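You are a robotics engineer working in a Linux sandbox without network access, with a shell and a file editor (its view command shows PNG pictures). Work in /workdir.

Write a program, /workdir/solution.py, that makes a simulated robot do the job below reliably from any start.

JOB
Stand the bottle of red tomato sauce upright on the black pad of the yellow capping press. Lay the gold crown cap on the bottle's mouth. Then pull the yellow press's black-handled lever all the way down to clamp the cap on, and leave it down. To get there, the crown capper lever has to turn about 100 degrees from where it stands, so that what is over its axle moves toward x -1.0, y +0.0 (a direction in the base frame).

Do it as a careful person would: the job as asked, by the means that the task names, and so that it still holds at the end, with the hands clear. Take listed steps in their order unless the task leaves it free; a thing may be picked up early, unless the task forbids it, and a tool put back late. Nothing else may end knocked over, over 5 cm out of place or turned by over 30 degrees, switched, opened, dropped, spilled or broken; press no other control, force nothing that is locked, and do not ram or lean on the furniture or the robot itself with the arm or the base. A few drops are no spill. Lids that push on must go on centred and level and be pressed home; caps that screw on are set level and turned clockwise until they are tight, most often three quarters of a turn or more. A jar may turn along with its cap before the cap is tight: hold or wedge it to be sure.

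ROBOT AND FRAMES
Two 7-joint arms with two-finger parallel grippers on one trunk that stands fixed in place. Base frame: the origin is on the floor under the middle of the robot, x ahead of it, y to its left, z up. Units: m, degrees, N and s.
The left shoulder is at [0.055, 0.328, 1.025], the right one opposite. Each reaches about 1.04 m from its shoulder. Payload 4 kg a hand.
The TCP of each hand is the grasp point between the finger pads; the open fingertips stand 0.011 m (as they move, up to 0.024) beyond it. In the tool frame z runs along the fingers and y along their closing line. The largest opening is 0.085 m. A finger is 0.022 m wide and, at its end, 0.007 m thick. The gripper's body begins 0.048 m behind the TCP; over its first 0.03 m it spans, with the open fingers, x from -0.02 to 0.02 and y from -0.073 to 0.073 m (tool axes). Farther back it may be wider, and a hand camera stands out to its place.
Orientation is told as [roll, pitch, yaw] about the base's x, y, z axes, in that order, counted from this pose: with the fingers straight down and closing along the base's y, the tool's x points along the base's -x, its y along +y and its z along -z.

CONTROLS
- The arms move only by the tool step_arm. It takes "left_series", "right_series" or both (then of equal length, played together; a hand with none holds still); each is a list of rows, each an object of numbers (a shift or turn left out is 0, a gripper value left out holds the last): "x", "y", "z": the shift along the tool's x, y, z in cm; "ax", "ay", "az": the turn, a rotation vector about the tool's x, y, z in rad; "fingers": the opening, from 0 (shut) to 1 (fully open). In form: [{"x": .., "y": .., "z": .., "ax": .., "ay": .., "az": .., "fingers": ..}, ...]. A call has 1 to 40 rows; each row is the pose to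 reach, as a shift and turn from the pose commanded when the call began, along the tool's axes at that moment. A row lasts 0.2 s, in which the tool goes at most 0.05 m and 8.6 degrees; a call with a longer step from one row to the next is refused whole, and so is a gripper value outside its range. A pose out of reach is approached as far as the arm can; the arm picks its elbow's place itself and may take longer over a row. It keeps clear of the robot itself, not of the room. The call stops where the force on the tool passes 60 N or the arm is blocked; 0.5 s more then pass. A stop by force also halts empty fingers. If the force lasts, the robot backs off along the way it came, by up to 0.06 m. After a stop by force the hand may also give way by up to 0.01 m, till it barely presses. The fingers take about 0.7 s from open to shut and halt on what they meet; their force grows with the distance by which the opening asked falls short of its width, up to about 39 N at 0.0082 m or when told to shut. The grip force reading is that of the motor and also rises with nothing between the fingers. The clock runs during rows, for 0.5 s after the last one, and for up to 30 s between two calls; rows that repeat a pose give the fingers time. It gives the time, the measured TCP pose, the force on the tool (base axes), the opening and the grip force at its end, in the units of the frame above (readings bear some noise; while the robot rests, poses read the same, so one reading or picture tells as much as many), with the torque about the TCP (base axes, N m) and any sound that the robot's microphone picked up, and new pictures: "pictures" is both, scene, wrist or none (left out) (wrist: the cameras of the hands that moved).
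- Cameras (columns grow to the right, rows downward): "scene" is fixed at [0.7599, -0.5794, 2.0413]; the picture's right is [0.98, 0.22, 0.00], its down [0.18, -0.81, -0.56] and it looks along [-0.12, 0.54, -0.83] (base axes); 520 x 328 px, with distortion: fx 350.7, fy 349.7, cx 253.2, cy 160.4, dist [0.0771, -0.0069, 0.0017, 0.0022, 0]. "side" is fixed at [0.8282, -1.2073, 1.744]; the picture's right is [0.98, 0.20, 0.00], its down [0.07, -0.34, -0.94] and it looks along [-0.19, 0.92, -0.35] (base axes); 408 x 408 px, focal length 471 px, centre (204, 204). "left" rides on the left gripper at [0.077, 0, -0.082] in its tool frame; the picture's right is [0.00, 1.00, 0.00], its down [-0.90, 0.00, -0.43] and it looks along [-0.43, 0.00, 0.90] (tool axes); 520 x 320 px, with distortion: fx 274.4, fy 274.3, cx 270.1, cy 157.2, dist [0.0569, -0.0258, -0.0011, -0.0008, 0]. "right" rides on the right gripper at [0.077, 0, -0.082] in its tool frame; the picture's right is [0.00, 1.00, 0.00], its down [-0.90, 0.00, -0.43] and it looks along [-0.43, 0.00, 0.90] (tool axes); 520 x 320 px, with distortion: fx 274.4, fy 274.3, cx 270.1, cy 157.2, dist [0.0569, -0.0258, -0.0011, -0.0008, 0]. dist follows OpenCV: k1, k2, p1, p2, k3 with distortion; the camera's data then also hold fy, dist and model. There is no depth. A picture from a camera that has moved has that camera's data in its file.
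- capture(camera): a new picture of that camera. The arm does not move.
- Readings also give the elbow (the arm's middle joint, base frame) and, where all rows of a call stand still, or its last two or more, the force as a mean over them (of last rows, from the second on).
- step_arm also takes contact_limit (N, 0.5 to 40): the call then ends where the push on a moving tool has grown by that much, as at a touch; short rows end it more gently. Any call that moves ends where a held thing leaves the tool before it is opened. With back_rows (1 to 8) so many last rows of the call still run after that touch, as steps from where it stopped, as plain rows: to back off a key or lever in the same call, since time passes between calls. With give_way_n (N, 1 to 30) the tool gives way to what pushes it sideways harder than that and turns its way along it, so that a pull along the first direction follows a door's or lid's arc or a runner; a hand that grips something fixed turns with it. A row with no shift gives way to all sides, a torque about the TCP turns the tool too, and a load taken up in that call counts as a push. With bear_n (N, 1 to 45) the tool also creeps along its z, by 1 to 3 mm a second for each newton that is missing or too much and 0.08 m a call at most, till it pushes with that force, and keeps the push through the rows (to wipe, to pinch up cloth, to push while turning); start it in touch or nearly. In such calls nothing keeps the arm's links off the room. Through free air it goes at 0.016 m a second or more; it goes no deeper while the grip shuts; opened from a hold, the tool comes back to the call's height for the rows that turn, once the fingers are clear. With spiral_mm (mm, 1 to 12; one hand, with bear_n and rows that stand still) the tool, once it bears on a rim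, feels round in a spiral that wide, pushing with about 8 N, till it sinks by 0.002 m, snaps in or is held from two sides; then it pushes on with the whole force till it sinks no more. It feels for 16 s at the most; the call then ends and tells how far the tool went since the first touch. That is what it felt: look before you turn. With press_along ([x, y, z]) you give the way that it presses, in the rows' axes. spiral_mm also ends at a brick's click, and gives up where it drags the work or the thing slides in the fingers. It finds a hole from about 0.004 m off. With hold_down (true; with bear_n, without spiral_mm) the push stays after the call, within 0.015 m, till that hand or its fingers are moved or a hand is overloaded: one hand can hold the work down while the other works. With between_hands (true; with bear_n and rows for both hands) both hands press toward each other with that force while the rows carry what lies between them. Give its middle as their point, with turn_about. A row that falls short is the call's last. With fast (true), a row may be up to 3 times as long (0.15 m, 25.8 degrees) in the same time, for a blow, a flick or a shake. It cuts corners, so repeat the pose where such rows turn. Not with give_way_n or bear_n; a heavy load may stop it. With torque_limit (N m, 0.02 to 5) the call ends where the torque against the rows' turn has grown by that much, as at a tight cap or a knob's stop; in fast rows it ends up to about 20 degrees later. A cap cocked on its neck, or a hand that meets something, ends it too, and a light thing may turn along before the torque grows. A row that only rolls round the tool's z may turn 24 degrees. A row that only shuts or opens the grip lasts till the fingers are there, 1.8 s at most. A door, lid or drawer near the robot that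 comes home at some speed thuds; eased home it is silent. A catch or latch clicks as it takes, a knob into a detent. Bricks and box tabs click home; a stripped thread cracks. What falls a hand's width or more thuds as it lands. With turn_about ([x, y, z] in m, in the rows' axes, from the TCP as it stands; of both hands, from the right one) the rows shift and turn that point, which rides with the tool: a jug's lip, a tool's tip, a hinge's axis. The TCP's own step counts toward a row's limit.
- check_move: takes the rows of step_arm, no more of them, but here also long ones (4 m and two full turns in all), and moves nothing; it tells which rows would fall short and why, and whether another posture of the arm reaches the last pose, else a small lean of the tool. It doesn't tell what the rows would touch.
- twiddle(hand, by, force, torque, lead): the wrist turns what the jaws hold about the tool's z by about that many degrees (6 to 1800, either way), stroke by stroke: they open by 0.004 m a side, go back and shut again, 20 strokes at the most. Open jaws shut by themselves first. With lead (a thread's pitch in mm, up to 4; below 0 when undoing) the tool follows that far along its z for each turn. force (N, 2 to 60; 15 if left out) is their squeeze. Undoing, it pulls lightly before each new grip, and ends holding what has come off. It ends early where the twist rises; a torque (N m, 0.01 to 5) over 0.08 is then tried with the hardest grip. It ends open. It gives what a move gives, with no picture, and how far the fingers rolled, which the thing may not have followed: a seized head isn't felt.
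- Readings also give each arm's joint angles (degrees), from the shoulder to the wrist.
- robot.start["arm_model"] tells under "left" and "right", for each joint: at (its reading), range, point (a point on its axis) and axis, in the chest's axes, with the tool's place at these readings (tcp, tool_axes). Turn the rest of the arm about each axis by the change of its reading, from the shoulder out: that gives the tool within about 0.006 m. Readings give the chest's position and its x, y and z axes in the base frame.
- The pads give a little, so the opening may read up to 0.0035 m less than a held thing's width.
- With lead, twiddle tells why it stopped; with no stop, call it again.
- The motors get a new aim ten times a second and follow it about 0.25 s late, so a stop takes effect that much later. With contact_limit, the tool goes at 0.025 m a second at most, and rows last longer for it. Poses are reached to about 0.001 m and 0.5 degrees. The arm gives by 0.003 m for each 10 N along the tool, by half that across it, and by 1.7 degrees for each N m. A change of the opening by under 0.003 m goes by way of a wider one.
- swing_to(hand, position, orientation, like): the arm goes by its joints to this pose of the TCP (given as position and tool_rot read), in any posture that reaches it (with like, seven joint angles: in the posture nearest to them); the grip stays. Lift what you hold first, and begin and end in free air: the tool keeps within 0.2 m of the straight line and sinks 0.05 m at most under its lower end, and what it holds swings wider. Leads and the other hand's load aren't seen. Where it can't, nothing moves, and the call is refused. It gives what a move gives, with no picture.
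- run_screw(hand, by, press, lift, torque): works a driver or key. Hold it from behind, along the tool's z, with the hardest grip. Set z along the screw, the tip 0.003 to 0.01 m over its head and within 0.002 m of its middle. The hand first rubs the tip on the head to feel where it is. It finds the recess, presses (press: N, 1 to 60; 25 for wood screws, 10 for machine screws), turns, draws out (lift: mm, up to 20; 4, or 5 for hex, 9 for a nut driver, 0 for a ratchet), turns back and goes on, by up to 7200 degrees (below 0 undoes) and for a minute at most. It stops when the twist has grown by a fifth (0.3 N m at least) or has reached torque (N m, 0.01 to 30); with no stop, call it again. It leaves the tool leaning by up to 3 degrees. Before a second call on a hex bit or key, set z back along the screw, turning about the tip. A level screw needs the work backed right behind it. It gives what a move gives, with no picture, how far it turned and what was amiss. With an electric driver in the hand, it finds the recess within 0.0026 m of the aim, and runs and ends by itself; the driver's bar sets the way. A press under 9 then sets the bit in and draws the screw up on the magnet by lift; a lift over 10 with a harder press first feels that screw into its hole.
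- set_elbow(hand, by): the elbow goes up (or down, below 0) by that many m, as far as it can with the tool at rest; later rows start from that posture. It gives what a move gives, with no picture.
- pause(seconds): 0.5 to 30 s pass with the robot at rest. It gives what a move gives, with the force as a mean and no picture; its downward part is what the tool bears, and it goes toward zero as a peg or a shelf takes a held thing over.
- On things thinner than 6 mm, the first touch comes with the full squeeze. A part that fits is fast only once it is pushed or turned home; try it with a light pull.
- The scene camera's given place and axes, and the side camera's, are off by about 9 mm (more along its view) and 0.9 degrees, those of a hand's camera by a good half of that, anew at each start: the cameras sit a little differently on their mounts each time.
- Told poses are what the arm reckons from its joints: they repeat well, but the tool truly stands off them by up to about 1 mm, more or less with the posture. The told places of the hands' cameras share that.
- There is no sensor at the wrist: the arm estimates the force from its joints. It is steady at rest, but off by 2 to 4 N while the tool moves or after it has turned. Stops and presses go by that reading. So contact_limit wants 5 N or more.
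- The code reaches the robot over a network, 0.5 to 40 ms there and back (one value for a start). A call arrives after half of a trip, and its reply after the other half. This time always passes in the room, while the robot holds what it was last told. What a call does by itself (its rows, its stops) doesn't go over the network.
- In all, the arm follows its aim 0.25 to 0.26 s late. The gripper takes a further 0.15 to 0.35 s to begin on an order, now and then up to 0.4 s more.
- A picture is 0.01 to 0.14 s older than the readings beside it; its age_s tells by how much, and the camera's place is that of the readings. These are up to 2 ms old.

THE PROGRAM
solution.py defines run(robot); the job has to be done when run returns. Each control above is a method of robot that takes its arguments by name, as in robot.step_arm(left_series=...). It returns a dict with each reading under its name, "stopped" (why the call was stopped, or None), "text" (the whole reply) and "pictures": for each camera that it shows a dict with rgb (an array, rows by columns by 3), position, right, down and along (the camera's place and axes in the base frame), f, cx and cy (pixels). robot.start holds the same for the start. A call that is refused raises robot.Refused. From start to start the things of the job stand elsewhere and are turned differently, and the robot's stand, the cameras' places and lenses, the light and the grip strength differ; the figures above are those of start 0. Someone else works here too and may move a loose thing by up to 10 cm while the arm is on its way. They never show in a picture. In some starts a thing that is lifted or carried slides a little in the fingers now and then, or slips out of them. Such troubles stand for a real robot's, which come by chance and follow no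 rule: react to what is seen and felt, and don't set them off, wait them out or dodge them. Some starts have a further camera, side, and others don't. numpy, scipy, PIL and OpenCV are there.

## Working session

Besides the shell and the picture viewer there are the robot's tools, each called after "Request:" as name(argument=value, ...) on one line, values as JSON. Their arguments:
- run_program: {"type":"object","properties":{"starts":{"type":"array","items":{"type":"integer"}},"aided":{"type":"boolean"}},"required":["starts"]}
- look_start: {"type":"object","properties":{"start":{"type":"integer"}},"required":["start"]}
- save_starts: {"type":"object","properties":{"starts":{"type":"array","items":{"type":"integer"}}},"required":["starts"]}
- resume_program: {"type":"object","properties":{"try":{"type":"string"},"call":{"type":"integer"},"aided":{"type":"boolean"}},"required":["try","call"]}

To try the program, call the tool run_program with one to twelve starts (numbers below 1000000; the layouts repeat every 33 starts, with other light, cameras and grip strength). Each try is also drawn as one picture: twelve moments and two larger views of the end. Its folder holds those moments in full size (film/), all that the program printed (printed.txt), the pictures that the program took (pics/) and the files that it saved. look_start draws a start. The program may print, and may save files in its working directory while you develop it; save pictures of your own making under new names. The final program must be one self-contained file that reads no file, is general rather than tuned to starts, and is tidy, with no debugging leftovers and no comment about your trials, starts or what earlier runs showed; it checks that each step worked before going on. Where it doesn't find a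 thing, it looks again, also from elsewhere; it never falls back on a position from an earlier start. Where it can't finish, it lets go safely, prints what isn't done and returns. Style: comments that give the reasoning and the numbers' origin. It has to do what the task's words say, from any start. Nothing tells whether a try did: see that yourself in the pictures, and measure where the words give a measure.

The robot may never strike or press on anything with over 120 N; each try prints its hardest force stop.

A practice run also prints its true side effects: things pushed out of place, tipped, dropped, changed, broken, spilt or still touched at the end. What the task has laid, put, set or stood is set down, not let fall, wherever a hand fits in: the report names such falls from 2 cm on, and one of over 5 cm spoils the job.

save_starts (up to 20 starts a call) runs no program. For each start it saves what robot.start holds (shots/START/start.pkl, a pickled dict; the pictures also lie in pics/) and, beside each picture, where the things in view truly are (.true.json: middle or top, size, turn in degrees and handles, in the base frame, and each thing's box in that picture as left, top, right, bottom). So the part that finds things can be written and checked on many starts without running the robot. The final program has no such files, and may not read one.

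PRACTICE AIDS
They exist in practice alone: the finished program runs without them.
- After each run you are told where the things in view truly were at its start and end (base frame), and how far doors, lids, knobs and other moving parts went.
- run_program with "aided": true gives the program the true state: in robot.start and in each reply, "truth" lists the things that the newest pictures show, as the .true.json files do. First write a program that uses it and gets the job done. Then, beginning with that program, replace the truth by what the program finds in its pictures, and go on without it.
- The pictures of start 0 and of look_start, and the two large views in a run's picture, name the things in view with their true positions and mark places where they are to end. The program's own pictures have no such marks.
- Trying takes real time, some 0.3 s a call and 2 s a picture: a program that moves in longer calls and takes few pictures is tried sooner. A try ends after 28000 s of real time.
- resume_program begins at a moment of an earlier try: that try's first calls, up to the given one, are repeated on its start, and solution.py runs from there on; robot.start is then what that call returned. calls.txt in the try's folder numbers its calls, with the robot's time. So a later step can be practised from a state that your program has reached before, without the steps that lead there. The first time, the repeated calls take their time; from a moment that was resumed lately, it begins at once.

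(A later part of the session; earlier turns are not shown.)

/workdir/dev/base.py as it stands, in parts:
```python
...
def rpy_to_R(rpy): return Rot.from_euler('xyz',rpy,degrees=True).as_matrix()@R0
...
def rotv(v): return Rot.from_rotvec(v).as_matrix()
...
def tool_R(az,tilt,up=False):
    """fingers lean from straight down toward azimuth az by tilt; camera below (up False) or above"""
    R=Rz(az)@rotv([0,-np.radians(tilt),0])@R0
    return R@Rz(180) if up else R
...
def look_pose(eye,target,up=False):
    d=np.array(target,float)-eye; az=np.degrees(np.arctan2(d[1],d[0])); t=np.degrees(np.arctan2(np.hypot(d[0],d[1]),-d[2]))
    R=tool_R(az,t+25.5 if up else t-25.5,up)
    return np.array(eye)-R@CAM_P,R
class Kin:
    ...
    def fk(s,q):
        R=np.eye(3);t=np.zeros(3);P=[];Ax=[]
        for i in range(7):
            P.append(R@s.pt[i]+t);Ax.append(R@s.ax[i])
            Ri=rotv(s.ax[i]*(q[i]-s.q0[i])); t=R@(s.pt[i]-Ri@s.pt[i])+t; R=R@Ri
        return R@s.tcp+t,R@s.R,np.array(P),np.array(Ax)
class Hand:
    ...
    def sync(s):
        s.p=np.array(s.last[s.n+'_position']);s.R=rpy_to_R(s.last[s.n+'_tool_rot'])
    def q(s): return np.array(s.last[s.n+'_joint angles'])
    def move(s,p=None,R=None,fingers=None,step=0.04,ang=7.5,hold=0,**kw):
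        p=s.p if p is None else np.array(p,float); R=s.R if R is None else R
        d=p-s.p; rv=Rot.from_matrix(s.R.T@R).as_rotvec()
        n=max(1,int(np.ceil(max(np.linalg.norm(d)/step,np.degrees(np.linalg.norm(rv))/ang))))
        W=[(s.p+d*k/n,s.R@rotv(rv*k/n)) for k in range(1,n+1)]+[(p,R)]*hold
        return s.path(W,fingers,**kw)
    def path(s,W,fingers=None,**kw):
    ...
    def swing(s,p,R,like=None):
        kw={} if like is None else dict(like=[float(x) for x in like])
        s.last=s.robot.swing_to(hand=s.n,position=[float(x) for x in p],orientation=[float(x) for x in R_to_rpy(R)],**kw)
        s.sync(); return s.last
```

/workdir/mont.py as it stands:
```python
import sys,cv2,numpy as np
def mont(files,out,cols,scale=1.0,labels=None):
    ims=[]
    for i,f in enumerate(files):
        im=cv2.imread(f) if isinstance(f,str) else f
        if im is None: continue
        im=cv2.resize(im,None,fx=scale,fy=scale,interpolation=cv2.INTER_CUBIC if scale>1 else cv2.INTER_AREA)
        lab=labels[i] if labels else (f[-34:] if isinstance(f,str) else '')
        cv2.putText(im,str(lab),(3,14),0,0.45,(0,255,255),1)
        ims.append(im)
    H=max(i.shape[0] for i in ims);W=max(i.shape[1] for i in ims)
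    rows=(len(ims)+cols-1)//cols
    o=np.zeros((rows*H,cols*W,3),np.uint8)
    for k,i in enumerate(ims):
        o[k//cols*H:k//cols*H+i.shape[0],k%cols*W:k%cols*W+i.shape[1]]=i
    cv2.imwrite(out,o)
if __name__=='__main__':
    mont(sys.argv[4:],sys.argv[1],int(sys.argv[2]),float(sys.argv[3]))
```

View /workdir/v/m1.png

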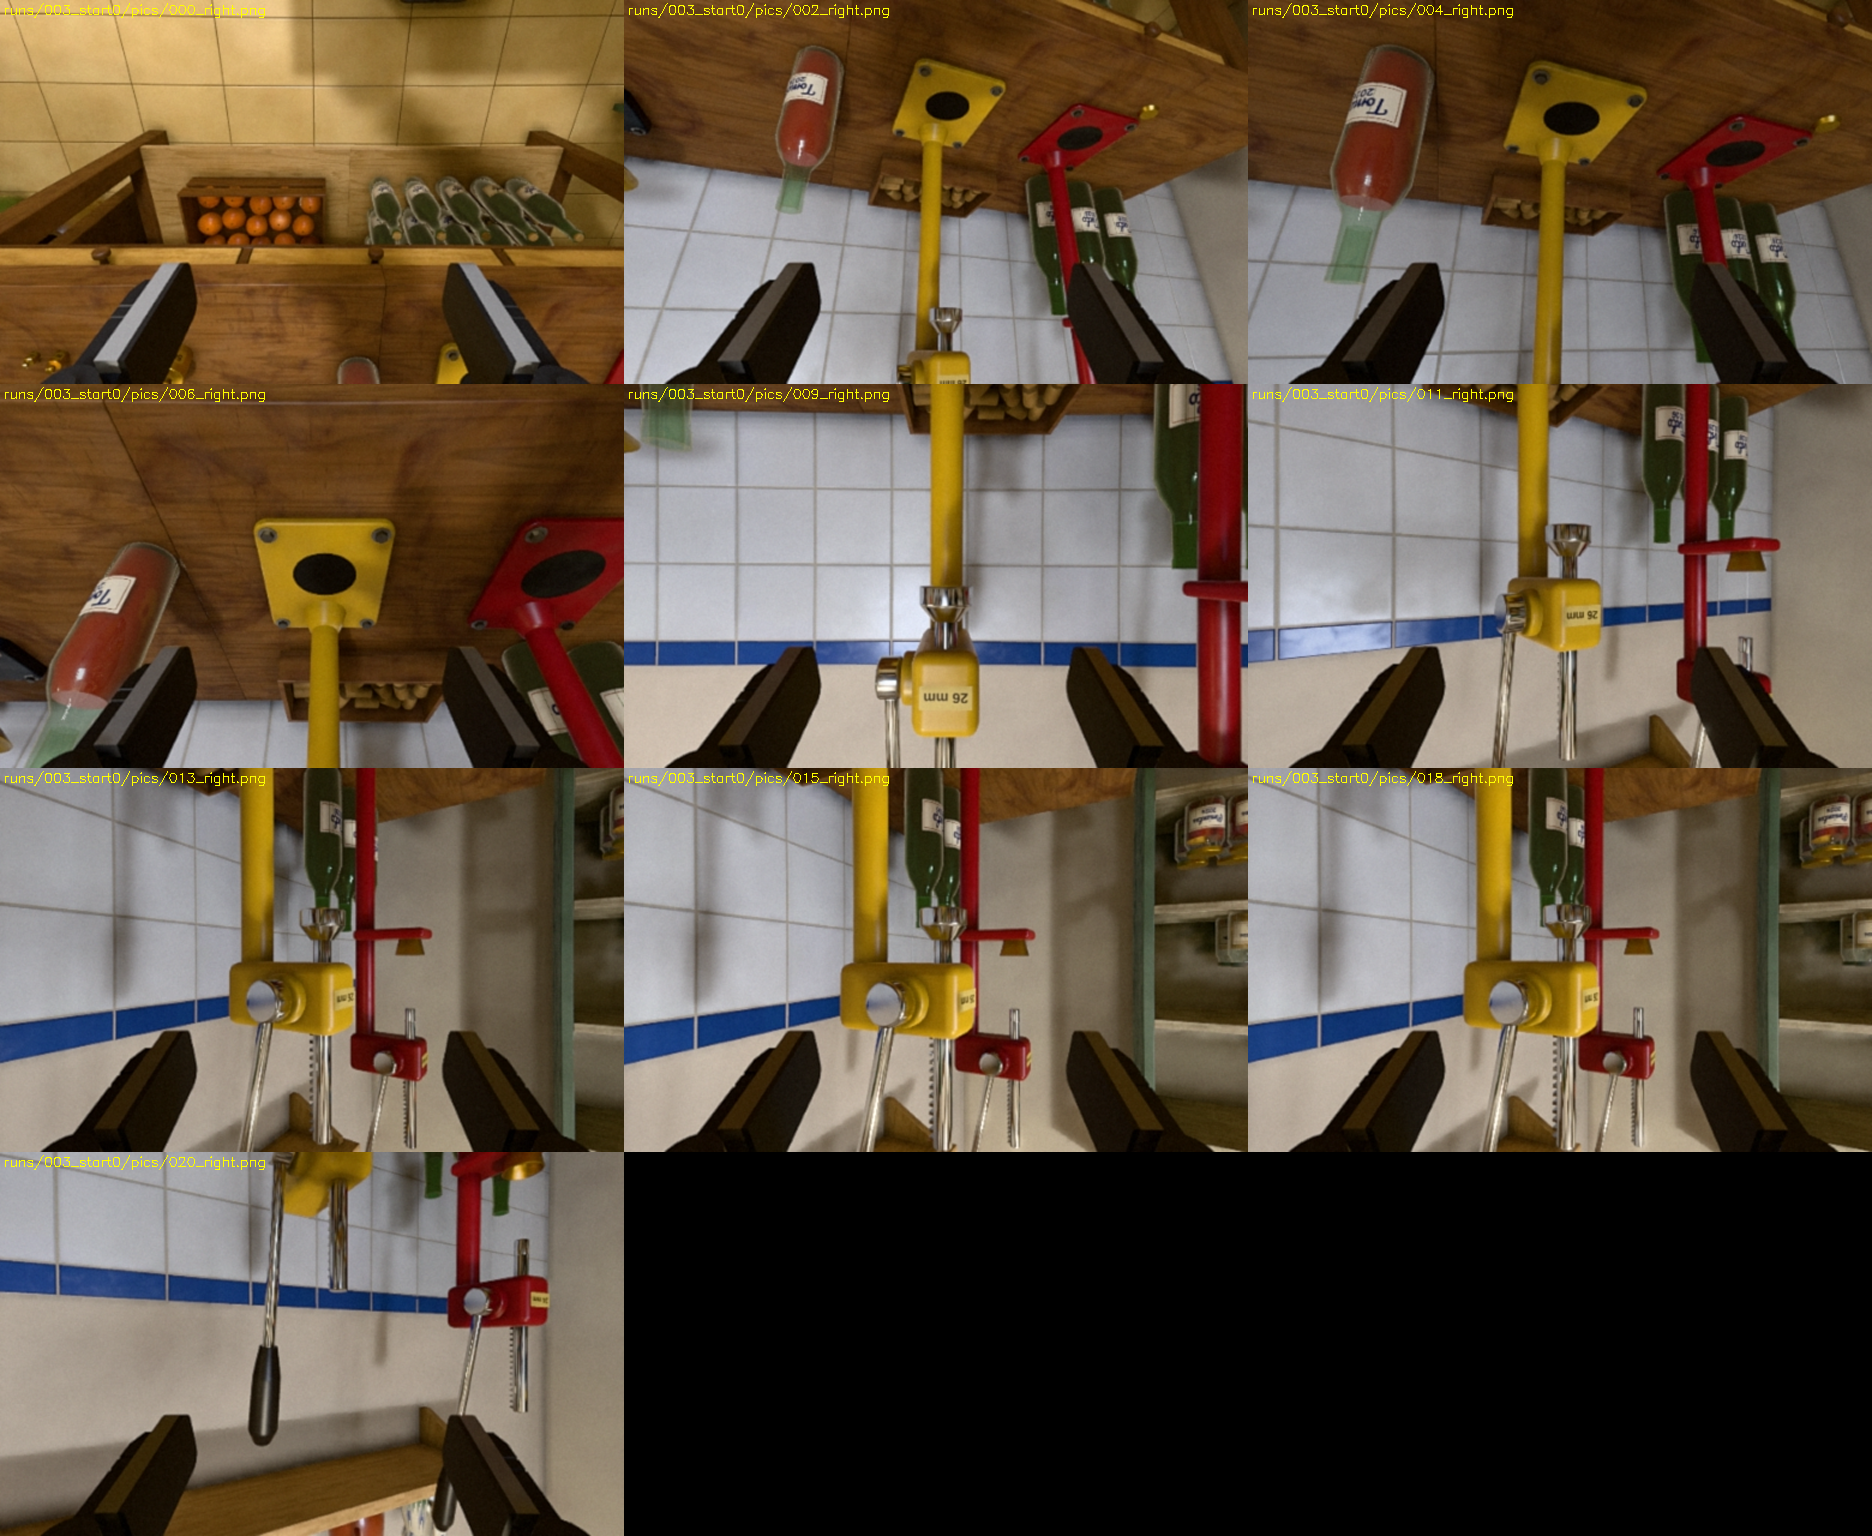

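View /workdir/runs/003_start0/film.png

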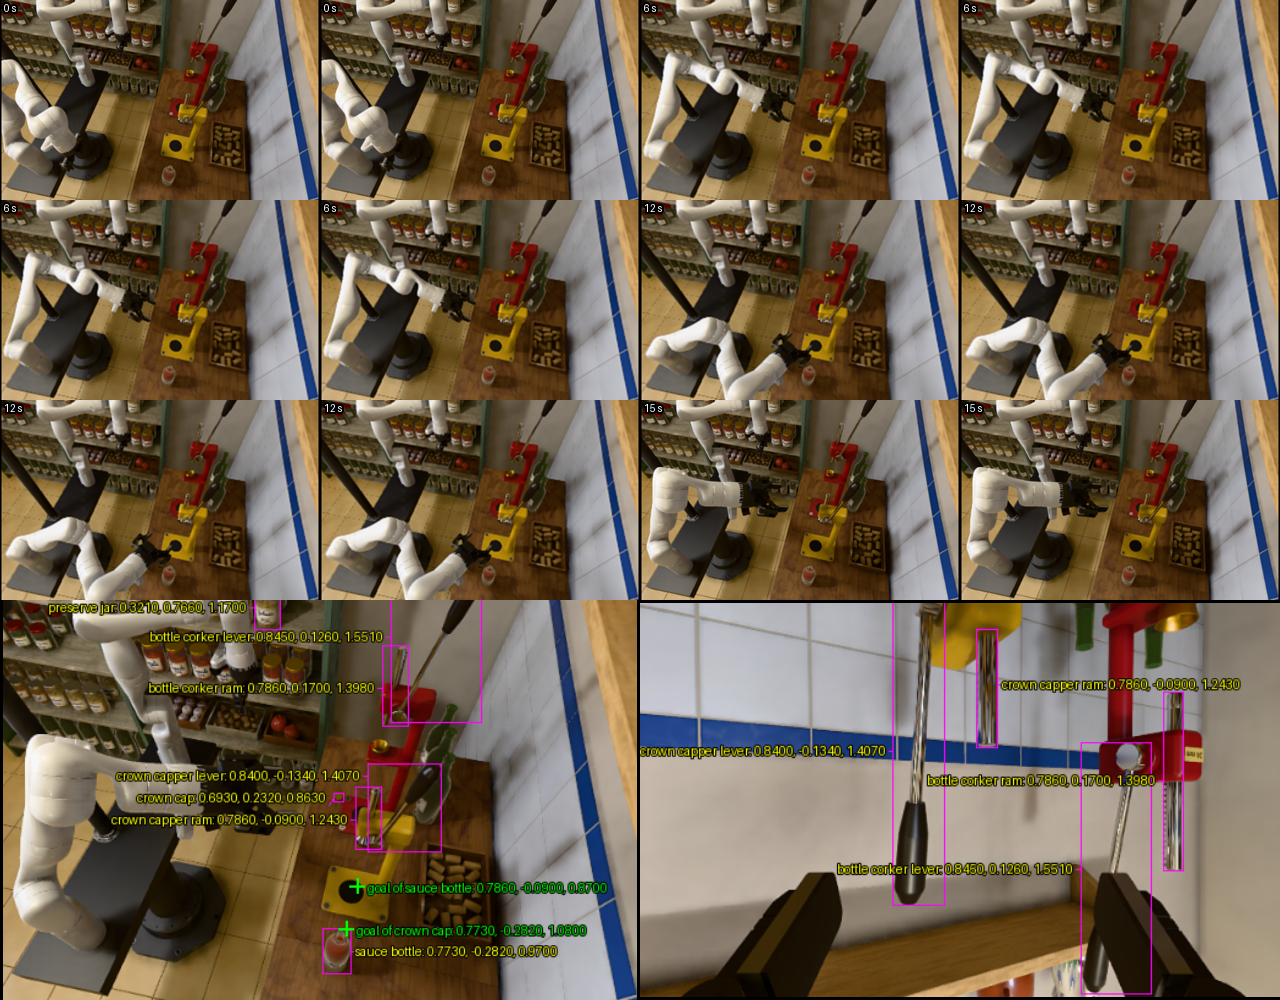

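```bash
cd /workdir/dev; cat > ex2.py <<'E'
def run(robot):
    L=Hand(robot,'left');Rr=Hand(robot,'right')
    log=[];pics=[]
    def rec(h,tag):
        log.append((tag,h.n,h.p.copy(),h.R.copy(),h.q(),h.last['time_s'],h.last[h.n+'_position'],h.last[h.n+'_tool_rot']))
    def slow(h,p,R,tag):
        p=np.array(p,float);p0=h.p.copy();Ra=h.R.copy();rv=Rot.from_matrix(Ra.T@R).as_rotvec()
        n=int(np.ceil(max(np.linalg.norm(p-p0)/0.04,np.degrees(np.linalg.norm(rv))/7.5,1)))
        for k in range(1,n+1):
            h.path([(p0+(p-p0)*k/n,Ra@rotv(rv*k/n))]*2);rec(h,tag)
    h=Rr;rec(h,'start')
    h.move(hold=10);rec(h,'hold')
    slow(h,(0.55,-0.33,1.13),tool_R(0,0),'a')
    slow(h,(0.55,-0.33,1.2),tool_R(0,50),'b')
    slow(h,(0.55,-0.1,1.2),tool_R(30,50),'c')
    h.move(hold=10);rec(h,'hold')
    slow(h,(0.55,-0.5,1.2),tool_R(-20,70),'d')
    slow(h,(0.5,-0.5,1.4),tool_R(-20,90),'e')
    slow(h,(0.374,-0.335,1.13),tool_R(0,0),'f')
    h.move(hold=10);rec(h,'hold')
    # the same in long calls
    for p,R in [((0.55,-0.33,1.13),tool_R(0,0)),((0.55,-0.33,1.2),tool_R(0,50)),((0.55,-0.1,1.2),tool_R(30,50)),((0.55,-0.5,1.2),tool_R(-20,70)),((0.5,-0.5,1.4),tool_R(-20,90)),((0.374,-0.335,1.13),tool_R(0,0))]:
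        h.move(p,R);rec(h,'long')
    r=robot.set_elbow(hand='right',by=-0.1);h.last=r;h.sync();rec(h,'elbow');print(r['text'])
    h.move(hold=10);rec(h,'hold')
    slow(h,(0.45,-0.33,1.13),tool_R(0,0),'g')
    r=robot.set_elbow(hand='right',by=0.1);h.last=r;h.sync();rec(h,'elbow')
    # gripper pictures
    h.move((0.40,-0.15,1.15),tool_R(0,0));rec(h,'long')
    p,R=look_pose(np.array((0.40,0.20,1.27)),np.array((0.40,-0.15,1.25)))
    L.swing(p,R);rec(L,'swing');print(L.last['text'])
    for az,f in ((0,1),(0,0.35),(45,1),(90,1),(90,0.35),(90,0),(180,1),(270,1)):
        h.move(None,tool_R(az,0),fingers=f,hold=4);rec(h,'long')
        r=robot.capture(camera='left');r2=robot.capture(camera='right');pics.append((az,f,h.last,L.last,r,r2))
    pickle.dump((log,pics),open('log.pkl','wb'))
    for l in log: print(l[0],l[4],l[5])
E
cat base.py ex2.py > ../solution.py
```

```text
(no output)
```

Request:
run_program(starts=[0], aided=true)

```text
start 0: the program ran to its end; ended at 104 s after 87 calls; force stops 0; side effects: none; picture: runs/004_start0/film.png
truly, at the start (base frame, m): sauce bottle middle [0.773, -0.282, 0.97], turned -47.0 degrees; capper bottle stand top [0.786, -0.09, 0.87], turned -90.0 degrees; crown cap middle [0.693, 0.232, 0.863], turned 123.0 degrees; first sauce bottle mouth top [0.773, -0.282, 1.08], turned -47.0 degrees; crown capper lever middle [0.84, -0.134, 1.407], turned to 0.0 degrees (shut 0.0, open 105.0); preserve jar middle [0.321, 0.766, 1.17], turned 2.0 degrees
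truly, at the end (base frame, m): sauce bottle middle [0.773, -0.282, 0.97], turned -47.0 degrees; capper bottle stand top [0.786, -0.09, 0.87], turned -90.0 degrees; crown cap middle [0.693, 0.232, 0.863], turned 123.0 degrees; first sauce bottle mouth top [0.773, -0.282, 1.08], turned -47.0 degrees; crown capper lever middle [0.84, -0.134, 1.407], turned to 0.0 degrees (shut 0.0, open 105.0); crown capper ram middle [0.786, -0.09, 1.243], slid to 0.0 (shut 0.0, open 0.088); bottle corker ram middle [0.786, 0.17, 1.398], slid to 0.0 (shut 0.0, open 0.1)
truly, parts that move: crown capper lever turns from 0 (shut) to 105 (open) degrees: 0 at the start, 0 to 0 on the way, 0 at the end; crown capper ram slides from 0 (shut) to 88 (open) mm: 0 at the start, 0 to 0 on the way, 0 at the end; bottling bench cap drawer slides from 0 (shut) to 234 (open) mm: 0 at the start, 0 to 0 on the way, 0 at the end; bottle corker ram slides from 0 (shut) to 100 (open) mm: 0 at the start, 0 to 0 on the way, 0 at the end
] 30.9
d [ -83.3  -12.4  -52.   122.  -111.8   15.7  -72.8] 32.0
e [ -78.6  -15.6  -44.3  121.2 -106.8   18.5  -78.7] 32.9
e [ -76.   -18.3  -38.7  120.2 -104.3   21.3  -82. ] 33.8
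e [ -75.6  -21.   -34.9  118.9 -102.1   24.5  -85.4] 34.8
e [ -74.3  -22.6  -31.3  117.3 -101.5   26.3  -86.9] 35.8
e [ -74.2  -24.2  -28.4  115.5 -101.1   28.7  -88. ] 36.8
e [ -73.   -25.2  -25.3  113.5 -101.1   29.8  -89.2] 37.7
f [ -79.1  -28.1  -25.5  111.6  -85.3   38.3 -104.6] 38.8
f [ -82.8  -30.   -25.5  109.   -74.    45.9 -114.5] 39.7
f [ -84.   -30.6  -25.2  106.3  -65.2   52.7 -120.8] 40.7
f [ -85.2  -30.5  -25.9  103.6  -58.1   59.1 -125.2] 41.6
f [ -86.3  -30.4  -27.5  101.   -52.4   64.8 -129. ] 42.5
f [ -88.4  -30.   -30.    98.7  -48.    70.7 -131.1] 43.5
f [ -89.6  -29.1  -33.4   96.3  -43.    75.5 -133.7] 44.4
f [ -91.4  -28.1  -38.1   94.1  -38.4   79.9 -136.6] 45.3
f [ -93.   -26.8  -42.9   92.6  -34.5   83.7 -138.6] 46.3
f [ -95.9  -25.5  -49.8   91.1  -30.5   87.3 -141.3] 47.2
f [ -99.3  -24.1  -57.2   90.3  -27.2   90.3 -143.1] 48.2
f [-105.2  -23.9  -65.8   89.7  -25.1   93.8 -144.3] 49.1
f [-110.8  -24.5  -73.9   89.8  -23.5   96.6 -144.6] 50.0
hold [-110.7  -24.5  -73.9   89.8  -23.6   96.6 -144.6] 52.8
long [-149.6  -39.4 -100.9   58.   -40.8  107.9 -149.2] 54.5
long [ -88.7  -22.8  -57.8  104.4  -53.4   49.2 -132.6] 56.4
long [ -83.3  -21.1  -76.4   98.   -58.3   51.  -126.8] 58.1
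long [ -90.5  -14.9  -56.6  121.9 -108.6   18.8  -77.4] 61.5
long [ -80.7  -26.7  -28.4  113.6 -101.7   35.   -90.7] 64.0
long [-112.3  -26.1  -73.    89.8  -25.1   97.7 -142.6] 67.2
elbow [-129.2  -48.3  -52.7   90.1  -41.8  116.7 -114.1] 69.1
hold [-129.2  -48.2  -52.8   90.   -41.7  116.7 -114.1] 71.8
g [-130.3  -45.2  -62.2   84.3  -42.9  113.8 -123.1] 72.8
g [-133.1  -42.1  -72.8   77.8  -42.8  110.8 -132.1] 73.7
elbow [-145.1  -15.5 -127.8   78.2  -12.1   92.4 -164. ] 76.3
long [-102.2  -27.7  -91.    75.1  -28.2  102.4 -175.6] 77.8
swing [-50.8   7.3 -51.8  84.7 -55.3  89.6 -91.1] 81.9
long [-102.8  -27.6  -91.4   75.   -28.3  102.5 -175.5] 83.5
long [-102.8  -27.7  -91.4   75.   -28.3  102.5 -175.5] 86.1
long [-104.8  -21.7 -102.9   75.3  -21.6   98.7 -137.5] 88.9
long [-110.1  -17.1 -115.6   75.5  -15.8   96.3  -98.3] 91.5
long [-110.1  -17.1 -115.6   75.5  -15.8   96.3  -98.3] 94.0
long [-110.1  -17.1 -115.6   75.5  -15.8   96.3  -98.3] 96.0
long [-120.   -13.7 -131.9   75.5  -10.5   95.3  -13.8] 99.8
long [-129.7  -11.5 -146.3   76.    -6.4   94.2   72.3] 103.6
```

```bash
cd /workdir; python3 mont.py v/m1.png 3 1.2 $(ls runs/004_start0/pics/*left.png | tail -8) $(ls runs/004_start0/pics/*right.png | tail -4|head -1); cd dev; cat > an1.py <<'E'
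from base import *
np.set_printoptions(precision=2,suppress=True,linewidth=150)
st=pickle.load(open('../shots/0/start.pkl','rb'))
K=Kin(st['arm_model']['right'],st['chest position'],st['chest axes'])
log,pics=pickle.load(open('../runs/004_start0/log.pkl','rb'))
def jac(q):
    p,R,P,A=K.fk(q); return p,R,np.vstack([np.cross(A,p-P).T,A.T])
def track(q,p,R,n=20):
    p0,Ra,_=jac(q);rv=Rot.from_matrix(Ra.T@R).as_rotvec()
    for k in range(1,n+1):
      for it in range(2):
        pp,RR,J=jac(q)
        e=np.r_[p0+(p-p0)*k/n-pp,Rot.from_matrix(Ra@rotv(rv*k/n)@RR.T).as_rotvec()]
        q=q+np.linalg.pinv(J)@e
    return q
for a,b in zip(log,log[1:]):
    if a[1]!='right' or b[1]!='right':continue
    qa,qb=np.radians(a[4]),np.radians(b[4]);p,R,J=jac(qb)
    q=track(qa,p,R); n=np.linalg.svd(J)[2][-1]
    print(b[0],b[4],'diff',np.degrees(qb-q))
E
python3 an1.py
```

```text
hold [-109.7  -22.   -76.3   89.9  -21.5   95.2 -147.6] diff [0. 0. 0. 0. 0. 0. 0.]
a [-121.1  -24.5  -85.6   84.7  -24.6   96.6 -147.1] diff [-0. -0.  0.  0. -0.  0.  0.]
a [-129.9  -28.2  -91.2   79.2  -28.6   98.9 -146.3] diff [ 0.03 -0.23  0.38 -0.   -0.25  0.16  0.27]
a [-137.5  -31.5  -96.5   72.8  -31.9  101.3 -147. ] diff [-0.11  0.38 -0.74  0.    0.47 -0.29 -0.43]
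a [-143.8  -35.3  -99.4   65.8  -36.   104.3 -147.8] diff [ 0.1  -0.27  0.61 -0.   -0.39  0.23  0.3 ]
a [-149.9  -39.1 -101.9   57.7  -40.3  107.7 -149.8] diff [ 0.11 -0.26  0.68 -0.   -0.46  0.24  0.28]
b [-143.8  -34.4  -99.9   64.9  -39.    99.  -149.4] diff [-0.24  0.67 -1.52  0.01  1.07 -0.61 -0.69]
b [-136.7  -30.6  -95.6   71.7  -38.8   90.8 -148.5] diff [ 0.03 -0.12  0.23 -0.   -0.18  0.1   0.12]
b [-128.   -27.   -90.3   78.7  -38.9   81.8 -147.6] diff [ 0.01 -0.13  0.21 -0.   -0.19  0.11  0.13]
b [-118.8  -23.4  -85.    84.8  -38.5   72.7 -147.1] diff [ 0.07  0.54 -0.72 -0.    0.78 -0.48 -0.58]
b [-106.7  -21.3  -75.9   91.7  -39.9   63.  -145.2] diff [ 0.04  0.07 -0.06 -0.    0.11 -0.06 -0.08]
b [ -95.4  -20.6  -66.3   98.2  -44.    54.6 -141.2] diff [ 0.26  0.23 -0.06 -0.    0.37 -0.24 -0.29]
b [ -86.   -21.   -57.7  104.4  -50.6   46.8 -134.9] diff [ 0.32  0.19  0.04  0.    0.33 -0.24 -0.26]
c [ -82.6  -21.2  -58.1  104.3  -51.6   47.6 -133.7] diff [ 0.17  0.1   0.02  0.    0.18 -0.13 -0.14]
c [ -80.3  -20.9  -60.   103.7  -52.3   47.9 -132.8] diff [ 0.17  0.11  0.01 -0.    0.18 -0.14 -0.14]
c [ -78.7  -20.6  -62.7  102.8  -52.7   48.  -132.1] diff [ 0.15  0.11 -0.   -0.    0.17 -0.13 -0.13]
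c [ -78.5  -19.6  -67.   101.4  -53.    47.8 -131.4] diff [ 0.1   0.09 -0.02 -0.    0.14 -0.1  -0.1 ]
c [ -79.5  -18.6  -72.5   99.6  -53.2   47.8 -130.8] diff [ 0.09  0.1  -0.04 -0.    0.16 -0.12 -0.11]
c [ -82.8  -18.   -79.5   97.5  -53.9   48.  -129.9] diff [ 0.03  0.06 -0.05 -0.    0.09 -0.06 -0.06]
hold [ -82.7  -18.   -79.5   97.5  -53.9   48.  -129.8] diff [-0.   -0.01  0.01  0.   -0.01  0.01  0.01]
d [ -76.   -17.6  -70.2  102.1  -54.8   44.2 -127.9] diff [ 0.19  0.18 -0.04 -0.    0.28 -0.21 -0.21]
d [ -71.5  -18.7  -62.3  106.2  -57.    41.1 -125.4] diff [ 0.3   0.19  0.03  0.    0.32 -0.25 -0.24]
d [ -69.6  -19.2  -56.6  109.4  -59.2   38.5 -123.1] diff [ 0.27  0.14  0.07  0.    0.24 -0.2  -0.18]
d [ -68.   -19.6  -51.9  112.7  -62.1   35.  -120. ] diff [ 0.32  0.14  0.11  0.    0.25 -0.22 -0.2 ]
d [ -68.8  -19.6  -49.2  114.9  -64.9   32.1 -117.4] diff [-0.57 -0.22 -0.23 -0.   -0.4   0.37  0.32]
d [ -67.8  -18.5  -46.2  117.3  -68.7   27.6 -113.5] diff [ 0.41  0.14  0.19  0.    0.25 -0.25 -0.2 ]
d [ -66.3  -16.7  -43.4  119.5  -74.1   22.1 -107.8] diff [ 0.53  0.14  0.29  0.01  0.26 -0.28 -0.2 ]
d [ -66.7  -14.8  -42.3  120.5  -80.6   17.6 -101.7] diff [-0.97 -0.21 -0.6  -0.01 -0.33  0.45  0.24]
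d [-65.8 -12.1 -40.4 121.7 -96.8  13.  -85.4] diff [ 1.28  0.22  0.89  0.02 -0.16 -0.49  0.27]
d [ -83.3  -12.4  -52.   122.  -111.8   15.7  -72.8] diff [-6.52 -1.51 -4.26 -0.07  4.08  2.61 -4.79]
e [ -78.6  -15.6  -44.3  121.2 -106.8   18.5  -78.7] diff [ 0.61  0.16  0.35  0.01 -0.21 -0.31  0.3 ]
e [ -76.   -18.3  -38.7  120.2 -104.3   21.3  -82. ] diff [ 0.74  0.18  0.4   0.01 -0.16 -0.4   0.29]
e [ -75.6  -21.   -34.9  118.9 -102.1   24.5  -85.4] diff [-0.95 -0.23 -0.47 -0.01  0.12  0.55 -0.3 ]
e [ -74.3  -22.6  -31.3  117.3 -101.5   26.3  -86.9] diff [ 0.59  0.14  0.27  0.01 -0.04 -0.36  0.17]
e [ -74.2  -24.2  -28.4  115.5 -101.1   28.7  -88. ] diff [-0.45 -0.1  -0.19 -0.    0.01  0.28 -0.12]
e [ -73.   -25.2  -25.3  113.5 -101.1   29.8  -89.2] diff [ 0.76  0.15  0.31  0.01  0.01 -0.48  0.19]
f [ -79.1  -28.1  -25.5  111.6  -85.3   38.3 -104.6] diff [-6.13 -1.25 -2.12 -0.05 -2.2   4.2   0.68]
f [ -82.8  -30.   -25.5  109.   -74.    45.9 -114.5] diff [-1.4  -0.33 -0.37 -0.01 -0.74  1.01  0.41]
f [ -84.   -30.6  -25.2  106.3  -65.2   52.7 -120.8] diff [ 0.45  0.11  0.1   0.    0.27 -0.31 -0.18]
f [ -85.2  -30.5  -25.9  103.6  -58.1   59.1 -125.2] diff [ 0.29  0.07  0.06  0.    0.18 -0.19 -0.13]
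f [ -86.3  -30.4  -27.5  101.   -52.4   64.8 -129. ] diff [ 0.23  0.06  0.04  0.    0.15 -0.14 -0.12]
f [ -88.4  -30.   -30.    98.7  -48.    70.7 -131.1] diff [-0.91 -0.26 -0.14 -0.   -0.59  0.53  0.51]
f [ -89.6  -29.1  -33.4   96.3  -43.    75.5 -133.7] diff [ 0.26  0.09  0.03  0.    0.17 -0.15 -0.16]
f [ -91.4  -28.1  -38.1   94.1  -38.4   79.9 -136.6] diff [ 0.21  0.08  0.02  0.    0.14 -0.11 -0.14]
f [ -93.   -26.8  -42.9   92.6  -34.5   83.7 -138.6] diff [ 0.23  0.1   0.01  0.    0.15 -0.11 -0.16]
f [ -95.9  -25.5  -49.8   91.1  -30.5   87.3 -141.3] diff [ 0.2   0.11 -0.01 -0.    0.14 -0.1  -0.16]
f [ -99.3  -24.1  -57.2   90.3  -27.2   90.3 -143.1] diff [ 0.17  0.12 -0.03 -0.    0.14 -0.09 -0.17]
f [-105.2  -23.9  -65.8   89.7  -25.1   93.8 -144.3] diff [-0.42 -0.41  0.23  0.   -0.42  0.27  0.55]
f [-110.8  -24.5  -73.9   89.8  -23.5   96.6 -144.6] diff [ 0.09  0.14 -0.12 -0.    0.13 -0.08 -0.18]
hold [-110.7  -24.5  -73.9   89.8  -23.6   96.6 -144.6] diff [-0.   -0.01  0.01  0.   -0.01  0.    0.01]
long [-149.6  -39.4 -100.9   58.   -40.8  107.9 -149.2] diff [-0.03  0.08 -0.2   0.    0.14 -0.07 -0.08]
long [ -88.7  -22.8  -57.8  104.4  -53.4   49.2 -132.6] diff [ 0.57  0.37  0.02 -0.    0.59 -0.49 -0.46]
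long [ -83.3  -21.1  -76.4   98.   -58.3   51.  -126.8] diff [ 0.1   0.18 -0.13 -0.    0.25 -0.21 -0.16]
long [ -90.5  -14.9  -56.6  121.9 -108.6   18.8  -77.4] diff [-8.68 -2.81 -4.84 -0.07  5.18  4.54 -6.47]
long [ -80.7  -26.7  -28.4  113.6 -101.7   35.   -90.7] diff [-0.29 -0.07 -0.1  -0.   -0.01  0.2  -0.07]
long [-112.3  -26.1  -73.    89.8  -25.1   97.7 -142.6] diff [-2.47 -4.39  3.86  0.03 -3.9   2.54  5.59]
elbow [-129.2  -48.3  -52.7   90.1  -41.8  116.7 -114.1] diff [-17.07 -22.18  20.06   0.25 -16.7   19.21  28.49]
hold [-129.2  -48.2  -52.8   90.   -41.7  116.7 -114.1] diff [ 0.04  0.04 -0.04 -0.    0.03 -0.05 -0.06]
g [-130.3  -45.2  -62.2   84.3  -42.9  113.8 -123.1] diff [ 3.12  4.28 -4.98 -0.07  3.28 -4.69 -5.13]
g [-133.1  -42.1  -72.8   77.8  -42.8  110.8 -132.1] diff [ 2.13  4.62 -6.23 -0.06  4.44 -4.74 -4.92]
elbow [-145.1  -15.5 -127.8   78.2  -12.1   92.4 -164. ] diff [-12.06  26.56 -55.09   0.29  30.7  -18.3  -31.94]
long [-102.2  -27.7  -91.    75.1  -28.2  102.4 -175.6] diff [ 18.29 -14.51  42.86  -0.46 -19.02   7.46  19.3 ]
long [-102.8  -27.7  -91.4   75.   -28.3  102.5 -175.5] diff [ 0.   -0.01  0.02 -0.   -0.02  0.01  0.02]
long [-104.8  -21.7 -102.9   75.3  -21.6   98.7 -137.5] diff [ 0.43 -0.57  1.36 -0.01 -0.7   0.31  0.72]
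long [-110.1  -17.1 -115.6   75.5  -15.8   96.3  -98.3] diff [-0.36  0.21 -0.73  0.01  0.29 -0.1  -0.3 ]
long [-110.1  -17.1 -115.6   75.5  -15.8   96.3  -98.3] diff [0. 0. 0. 0. 0. 0. 0.]
long [-110.1  -17.1 -115.6   75.5  -15.8   96.3  -98.3] diff [0. 0. 0. 0. 0. 0. 0.]
long [-120.   -13.7 -131.9   75.5  -10.5   95.3  -13.8] diff [ 1.34 -0.35  2.04 -0.04 -0.58  0.14  0.58]
long [-129.7  -11.5 -146.3   76.    -6.4   94.2   72.3] diff [-0.2   0.03 -0.27  0.01  0.06 -0.01 -0.06]
```

View /workdir/v/m1.png

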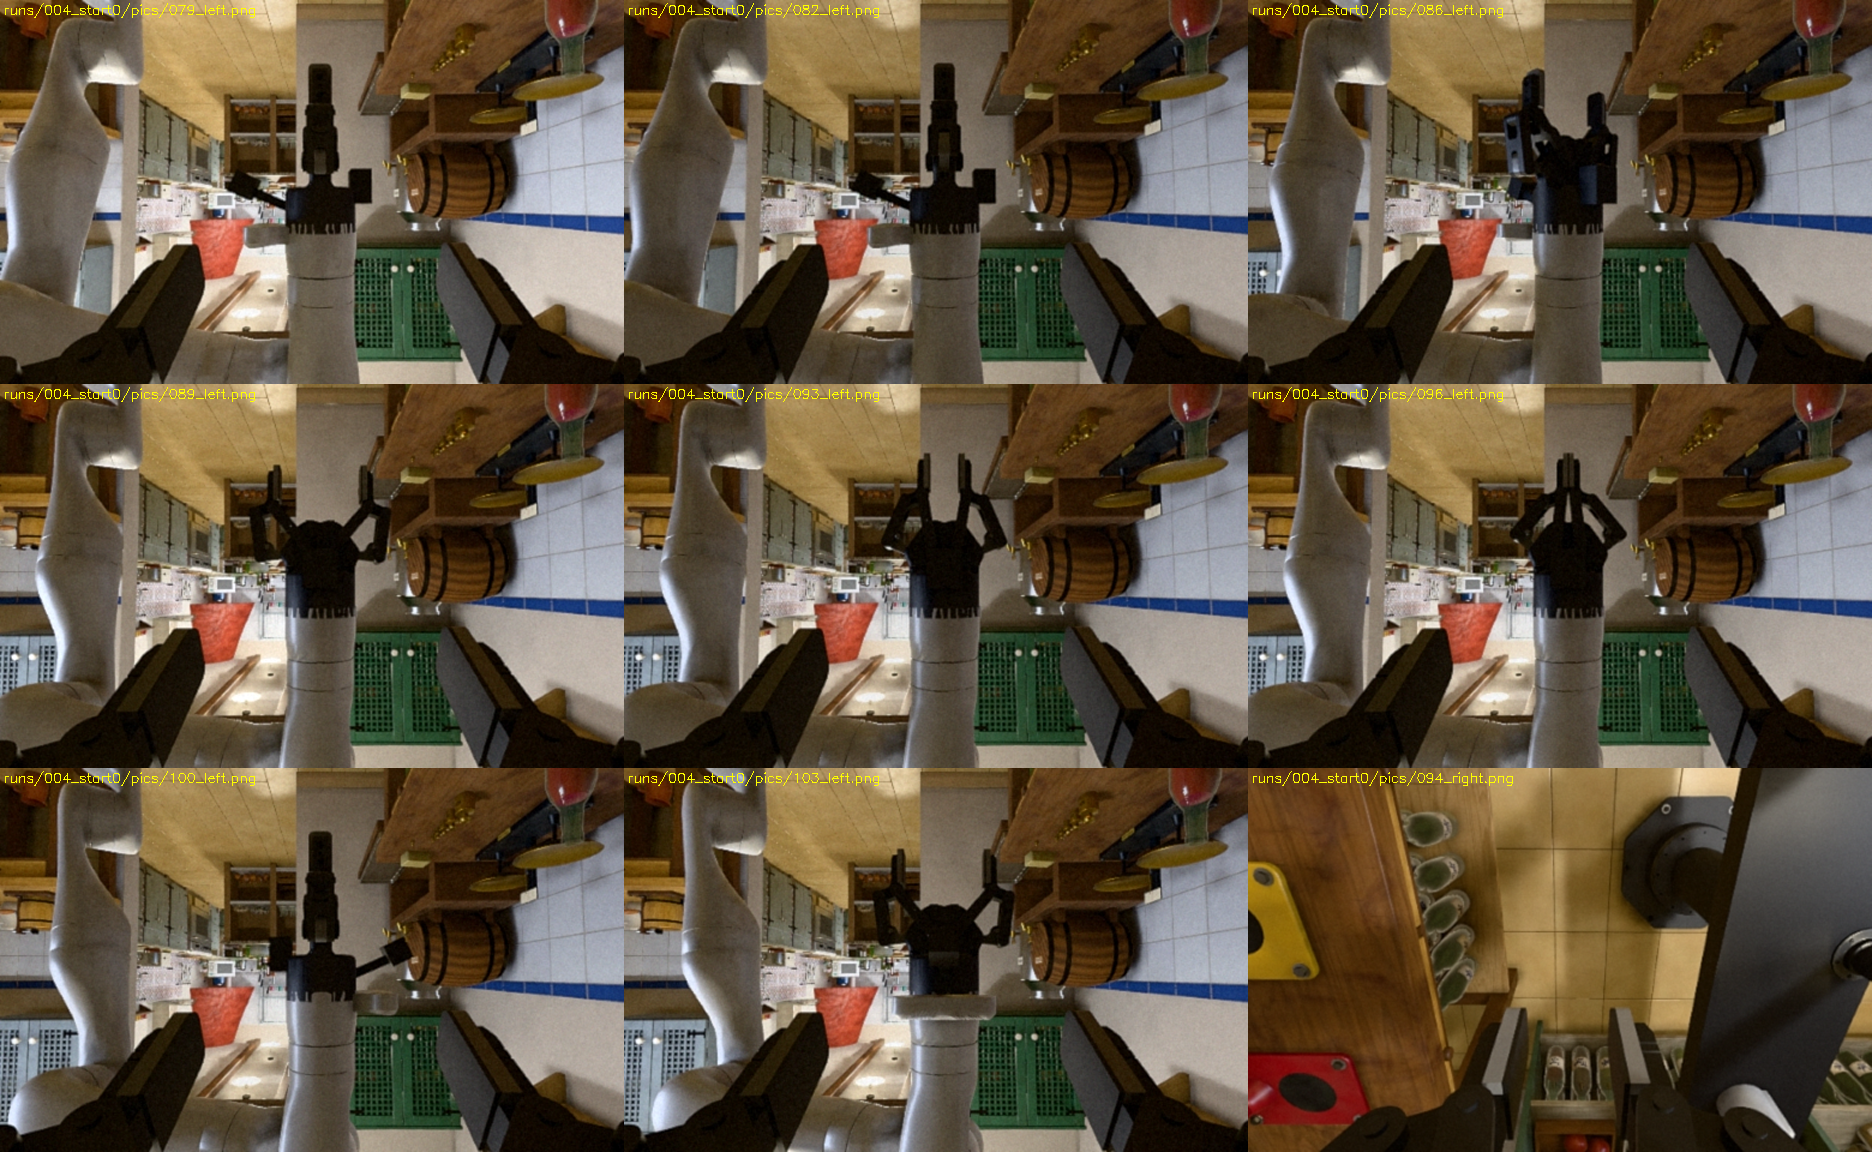

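```bash
cd /workdir/dev; cat >> base.py <<'E'
class Cam:
    def __init__(s,pic,corr=None):
        s.rgb=pic.get('rgb'); s.p=np.array(pic['position'],float)
        s.R=Rot.from_matrix(np.array([pic['right'],pic['down'],pic['along']],float).T).as_matrix()
        if corr is not None: s.p=s.p+s.R@corr[:3]; s.R=s.R@rotv(corr[3:6])
        s.K=np.array([[pic['f'],0,pic['cx']],[0,pic.get('fy',pic['f']),pic['cy']],[0,0,1.]]); s.d=np.array(pic.get('dist',np.zeros(5)),float)
    def proj(s,P):
        c=(np.asarray(P,float)-s.p)@s.R; x=c[...,0]/c[...,2];y=c[...,1]/c[...,2];r=x*x+y*y;k1,k2,p1,p2,k3=s.d
        g=1+r*(k1+r*(k2+r*k3))
        return np.stack([(x*g+2*p1*x*y+p2*(r+2*x*x))*s.K[0,0]+s.K[0,2],(y*g+p1*(r+2*y*y)+2*p2*x*y)*s.K[1,1]+s.K[1,2]],-1)
    def ray(s,uv):
        u=cv2.undistortPoints(np.asarray(uv,float).reshape(-1,1,2),s.K,s.d).reshape(-1,2)
        d=np.c_[u,np.ones(len(u))]@s.R.T; return d/np.linalg.norm(d,axis=1)[:,None]
def ortho(cam,o,ex,ey,xr,yr,res,grid=0.02,gamma=1.0):
    xs=np.arange(xr[0],xr[1],res);ys=np.arange(yr[1],yr[0],-res);X,Y=np.meshgrid(xs,ys)
    uv=cam.proj(np.array(o)+X[...,None]*np.array(ex)+Y[...,None]*np.array(ey)).astype(np.float32)
    im=cv2.remap(cam.rgb[...,::-1].copy(),uv[...,0],uv[...,1],cv2.INTER_CUBIC)
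    im=((im/255.)**gamma*255).astype(np.uint8)
    if grid:
        o2=im.copy()
        for g in np.arange(np.ceil(xr[0]/grid),xr[1]/grid):
            c=int(round((g*grid-xr[0])/res));cv2.line(o2,(c,0),(c,im.shape[0]),(255,255,0),1);cv2.putText(im,'%d'%round(g*grid*1000),(c+1,im.shape[0]-4),0,0.35,(0,255,255));cv2.putText(o2,'%d'%round(g*grid*1000),(c+1,im.shape[0]-4),0,0.35,(0,255,255))
        for g in np.arange(np.ceil(yr[0]/grid),yr[1]/grid):
            c=int(round((yr[1]-g*grid)/res));cv2.line(o2,(0,c),(im.shape[1],c),(255,255,0),1);cv2.putText(im,'%d'%round(g*grid*1000),(1,c-2),0,0.35,(0,255,255));cv2.putText(o2,'%d'%round(g*grid*1000),(1,c-2),0,0.35,(0,255,255))
        im=cv2.addWeighted(im,0.65,o2,0.35,0)
    return im
E
cat > an2.py <<'E'
from base import *
import sys;sys.path.insert(0,'..')
from mont import mont
log,pics=pickle.load(open('../runs/004_start0/log.pkl','rb'))
ims=[]
for i in (0,4,7):
    az,f,hl,ll,r,r2=pics[i]
    c=Cam(r['pictures']['left']);p=np.array(hl['right_position']);R=rpy_to_R(hl['right_tool_rot'])
    ex=R[:,0] if az%180==0 else R[:,1]
    ims.append(ortho(c,p,ex,R[:,2],(-0.13,0.13),(-0.22,0.05),0.0004,gamma=0.5))
mont(ims,'../v/m1.png',3)
E
python3 an2.py
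```

```text
(no output)
```

View /workdir/v/m1.png

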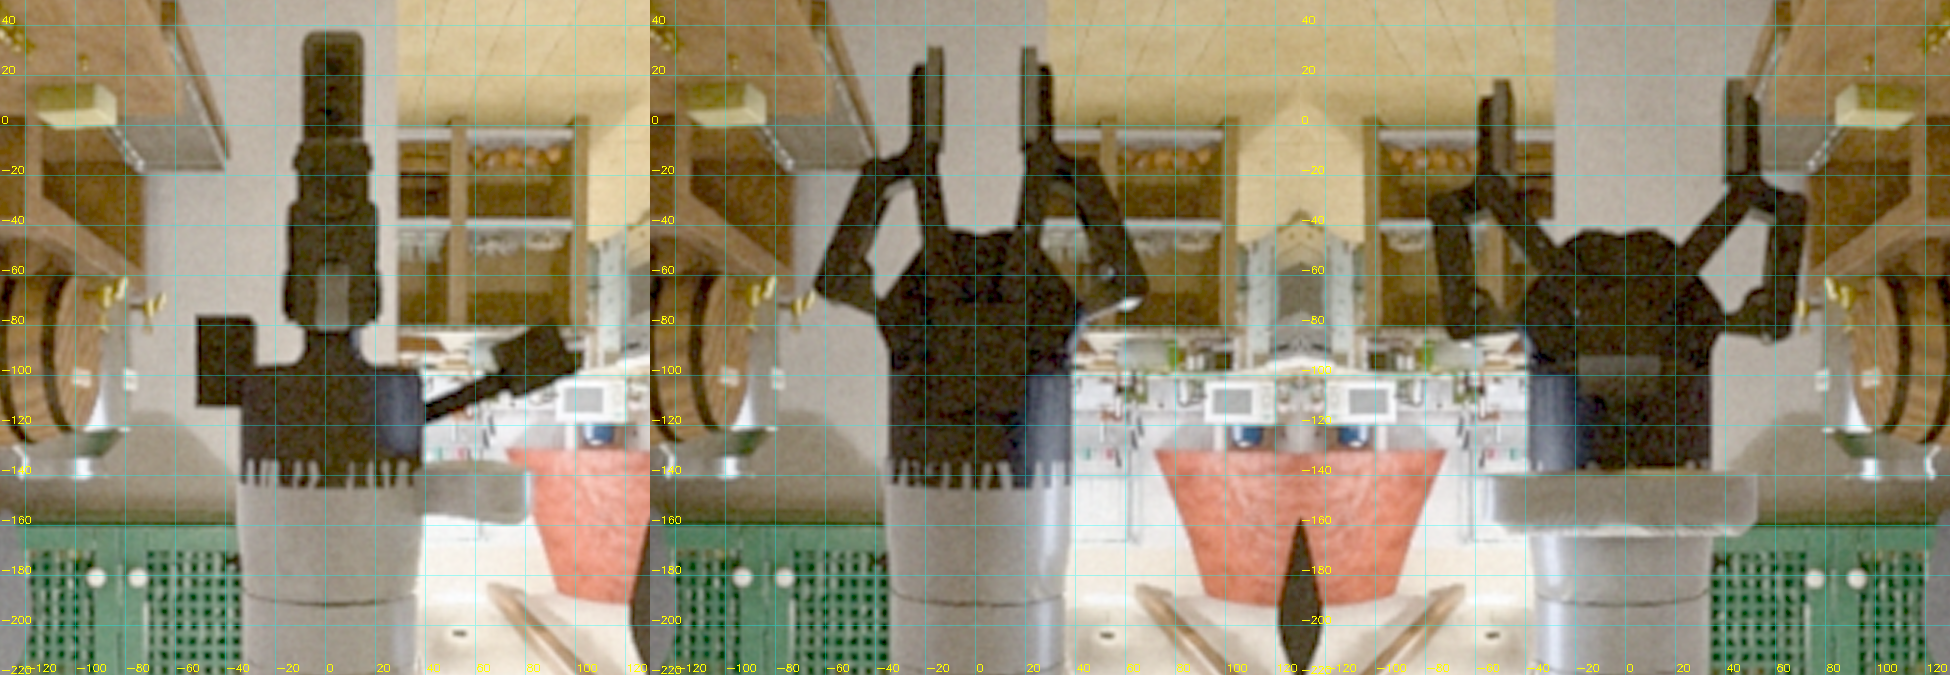

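```bash
cd /workdir/dev; cat > an3.py <<'E'
from base import *
import sys;sys.path.insert(0,'..')
from mont import mont
from scipy.optimize import least_squares
np.set_printoptions(precision=4,suppress=True,linewidth=150)
log=pickle.load(open('../runs/003_start0/log.pkl','rb'))
P=[r['pictures']['right'] for t,r in log]
print(P[0].keys(), log[0][1].keys())
sift=cv2.SIFT_create(contrastThreshold=0.015)
F=[]
for p in P:
    g=cv2.cvtColor(p['rgb'],cv2.COLOR_RGB2GRAY); g=cv2.resize(g,None,fx=2,fy=2,interpolation=cv2.INTER_CUBIC)
    k,d=sift.detectAndCompute(g,None); F.append((np.array([(np.array(x.pt)+0.5)/2-0.5 for x in k]),d))
M=[]
def epi(i,j,a,b,corr):
    ci,cj=Cam(P[i],corr),Cam(P[j],corr);ra,rb=ci.ray(a),cj.ray(b);t=cj.p-ci.p
    n=np.cross(t,ra);n/=np.linalg.norm(n,axis=1)[:,None]
    return (n*rb).sum(1)*274
for i in range(len(P)):
    for j in range(i):
        if np.linalg.norm(P[i]['position']-P[j]['position'])<0.03: continue
        m=[a for a,b in cv2.BFMatcher().knnMatch(F[i][1],F[j][1],k=2) if a.distance<0.7*b.distance]
        if not m: continue
        a=F[i][0][[x.queryIdx for x in m]];b=F[j][0][[x.trainIdx for x in m]]
        ok=(np.abs(epi(i,j,a,b,None))<8)&(np.linalg.norm(a-b,axis=1)>4)
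        if ok.sum()>5: M.append((i,j,a[ok],b[ok]));print(i,j,ok.sum())
f=lambda c:np.concatenate([epi(*m,c) for m in M]+[c[:3]/0.005*0.3,c[3:]/0.01*0.3])
r=least_squares(f,np.zeros(6),loss='cauchy',f_scale=0.4,x_scale=0.01);print(r.x,np.median(np.abs(r.fun)),np.median(np.abs(f(np.zeros(6)))))
print(np.sqrt(np.diag(np.linalg.inv(r.jac.T@r.jac)))*0.3)
np.save('corr0.npy',r.x)
pad=np.array([0.786,-0.09,0.87])
C=[Cam(p,r.x) for p in P]
ims=[ortho(C[2],pad,(1,0,0),(0,1,0),(-0.1,0.12),(-0.11,0.11),0.0003,0.01),
ortho(C[3],pad,(0,1,0),(0,0,1),(-0.1,0.1),(0.25,0.47),0.0003,0.01),
ortho(C[6],pad,(1,0,0),(0,0,1),(-0.1,0.12),(0.25,0.53),0.0003,0.01)]
mont(ims,'../v/m1.png',3)
E
python3 an3.py
```

```text
dict_keys(['position', 'right', 'down', 'along', 'f', 'cx', 'cy', 'fy', 'dist', 'model', 'age_s', 'rgb']) dict_keys(['stopped', 'text', 'taken', 'truth', 'pictures'])
1 0 150
2 0 15
2 1 18
3 0 20
3 1 8
3 2 29
4 0 23
4 1 13
4 3 8
5 4 18
6 0 7
6 3 7
6 4 25
6 5 134
7 4 19
7 5 143
8 4 13
[ 0.0042 -0.0024  0.006  -0.0006 -0.0024 -0.0026] 0.4234906772047052 0.5047416763227346
[0.0007 0.0012 0.0003 0.0006 0.001  0.0003]
```

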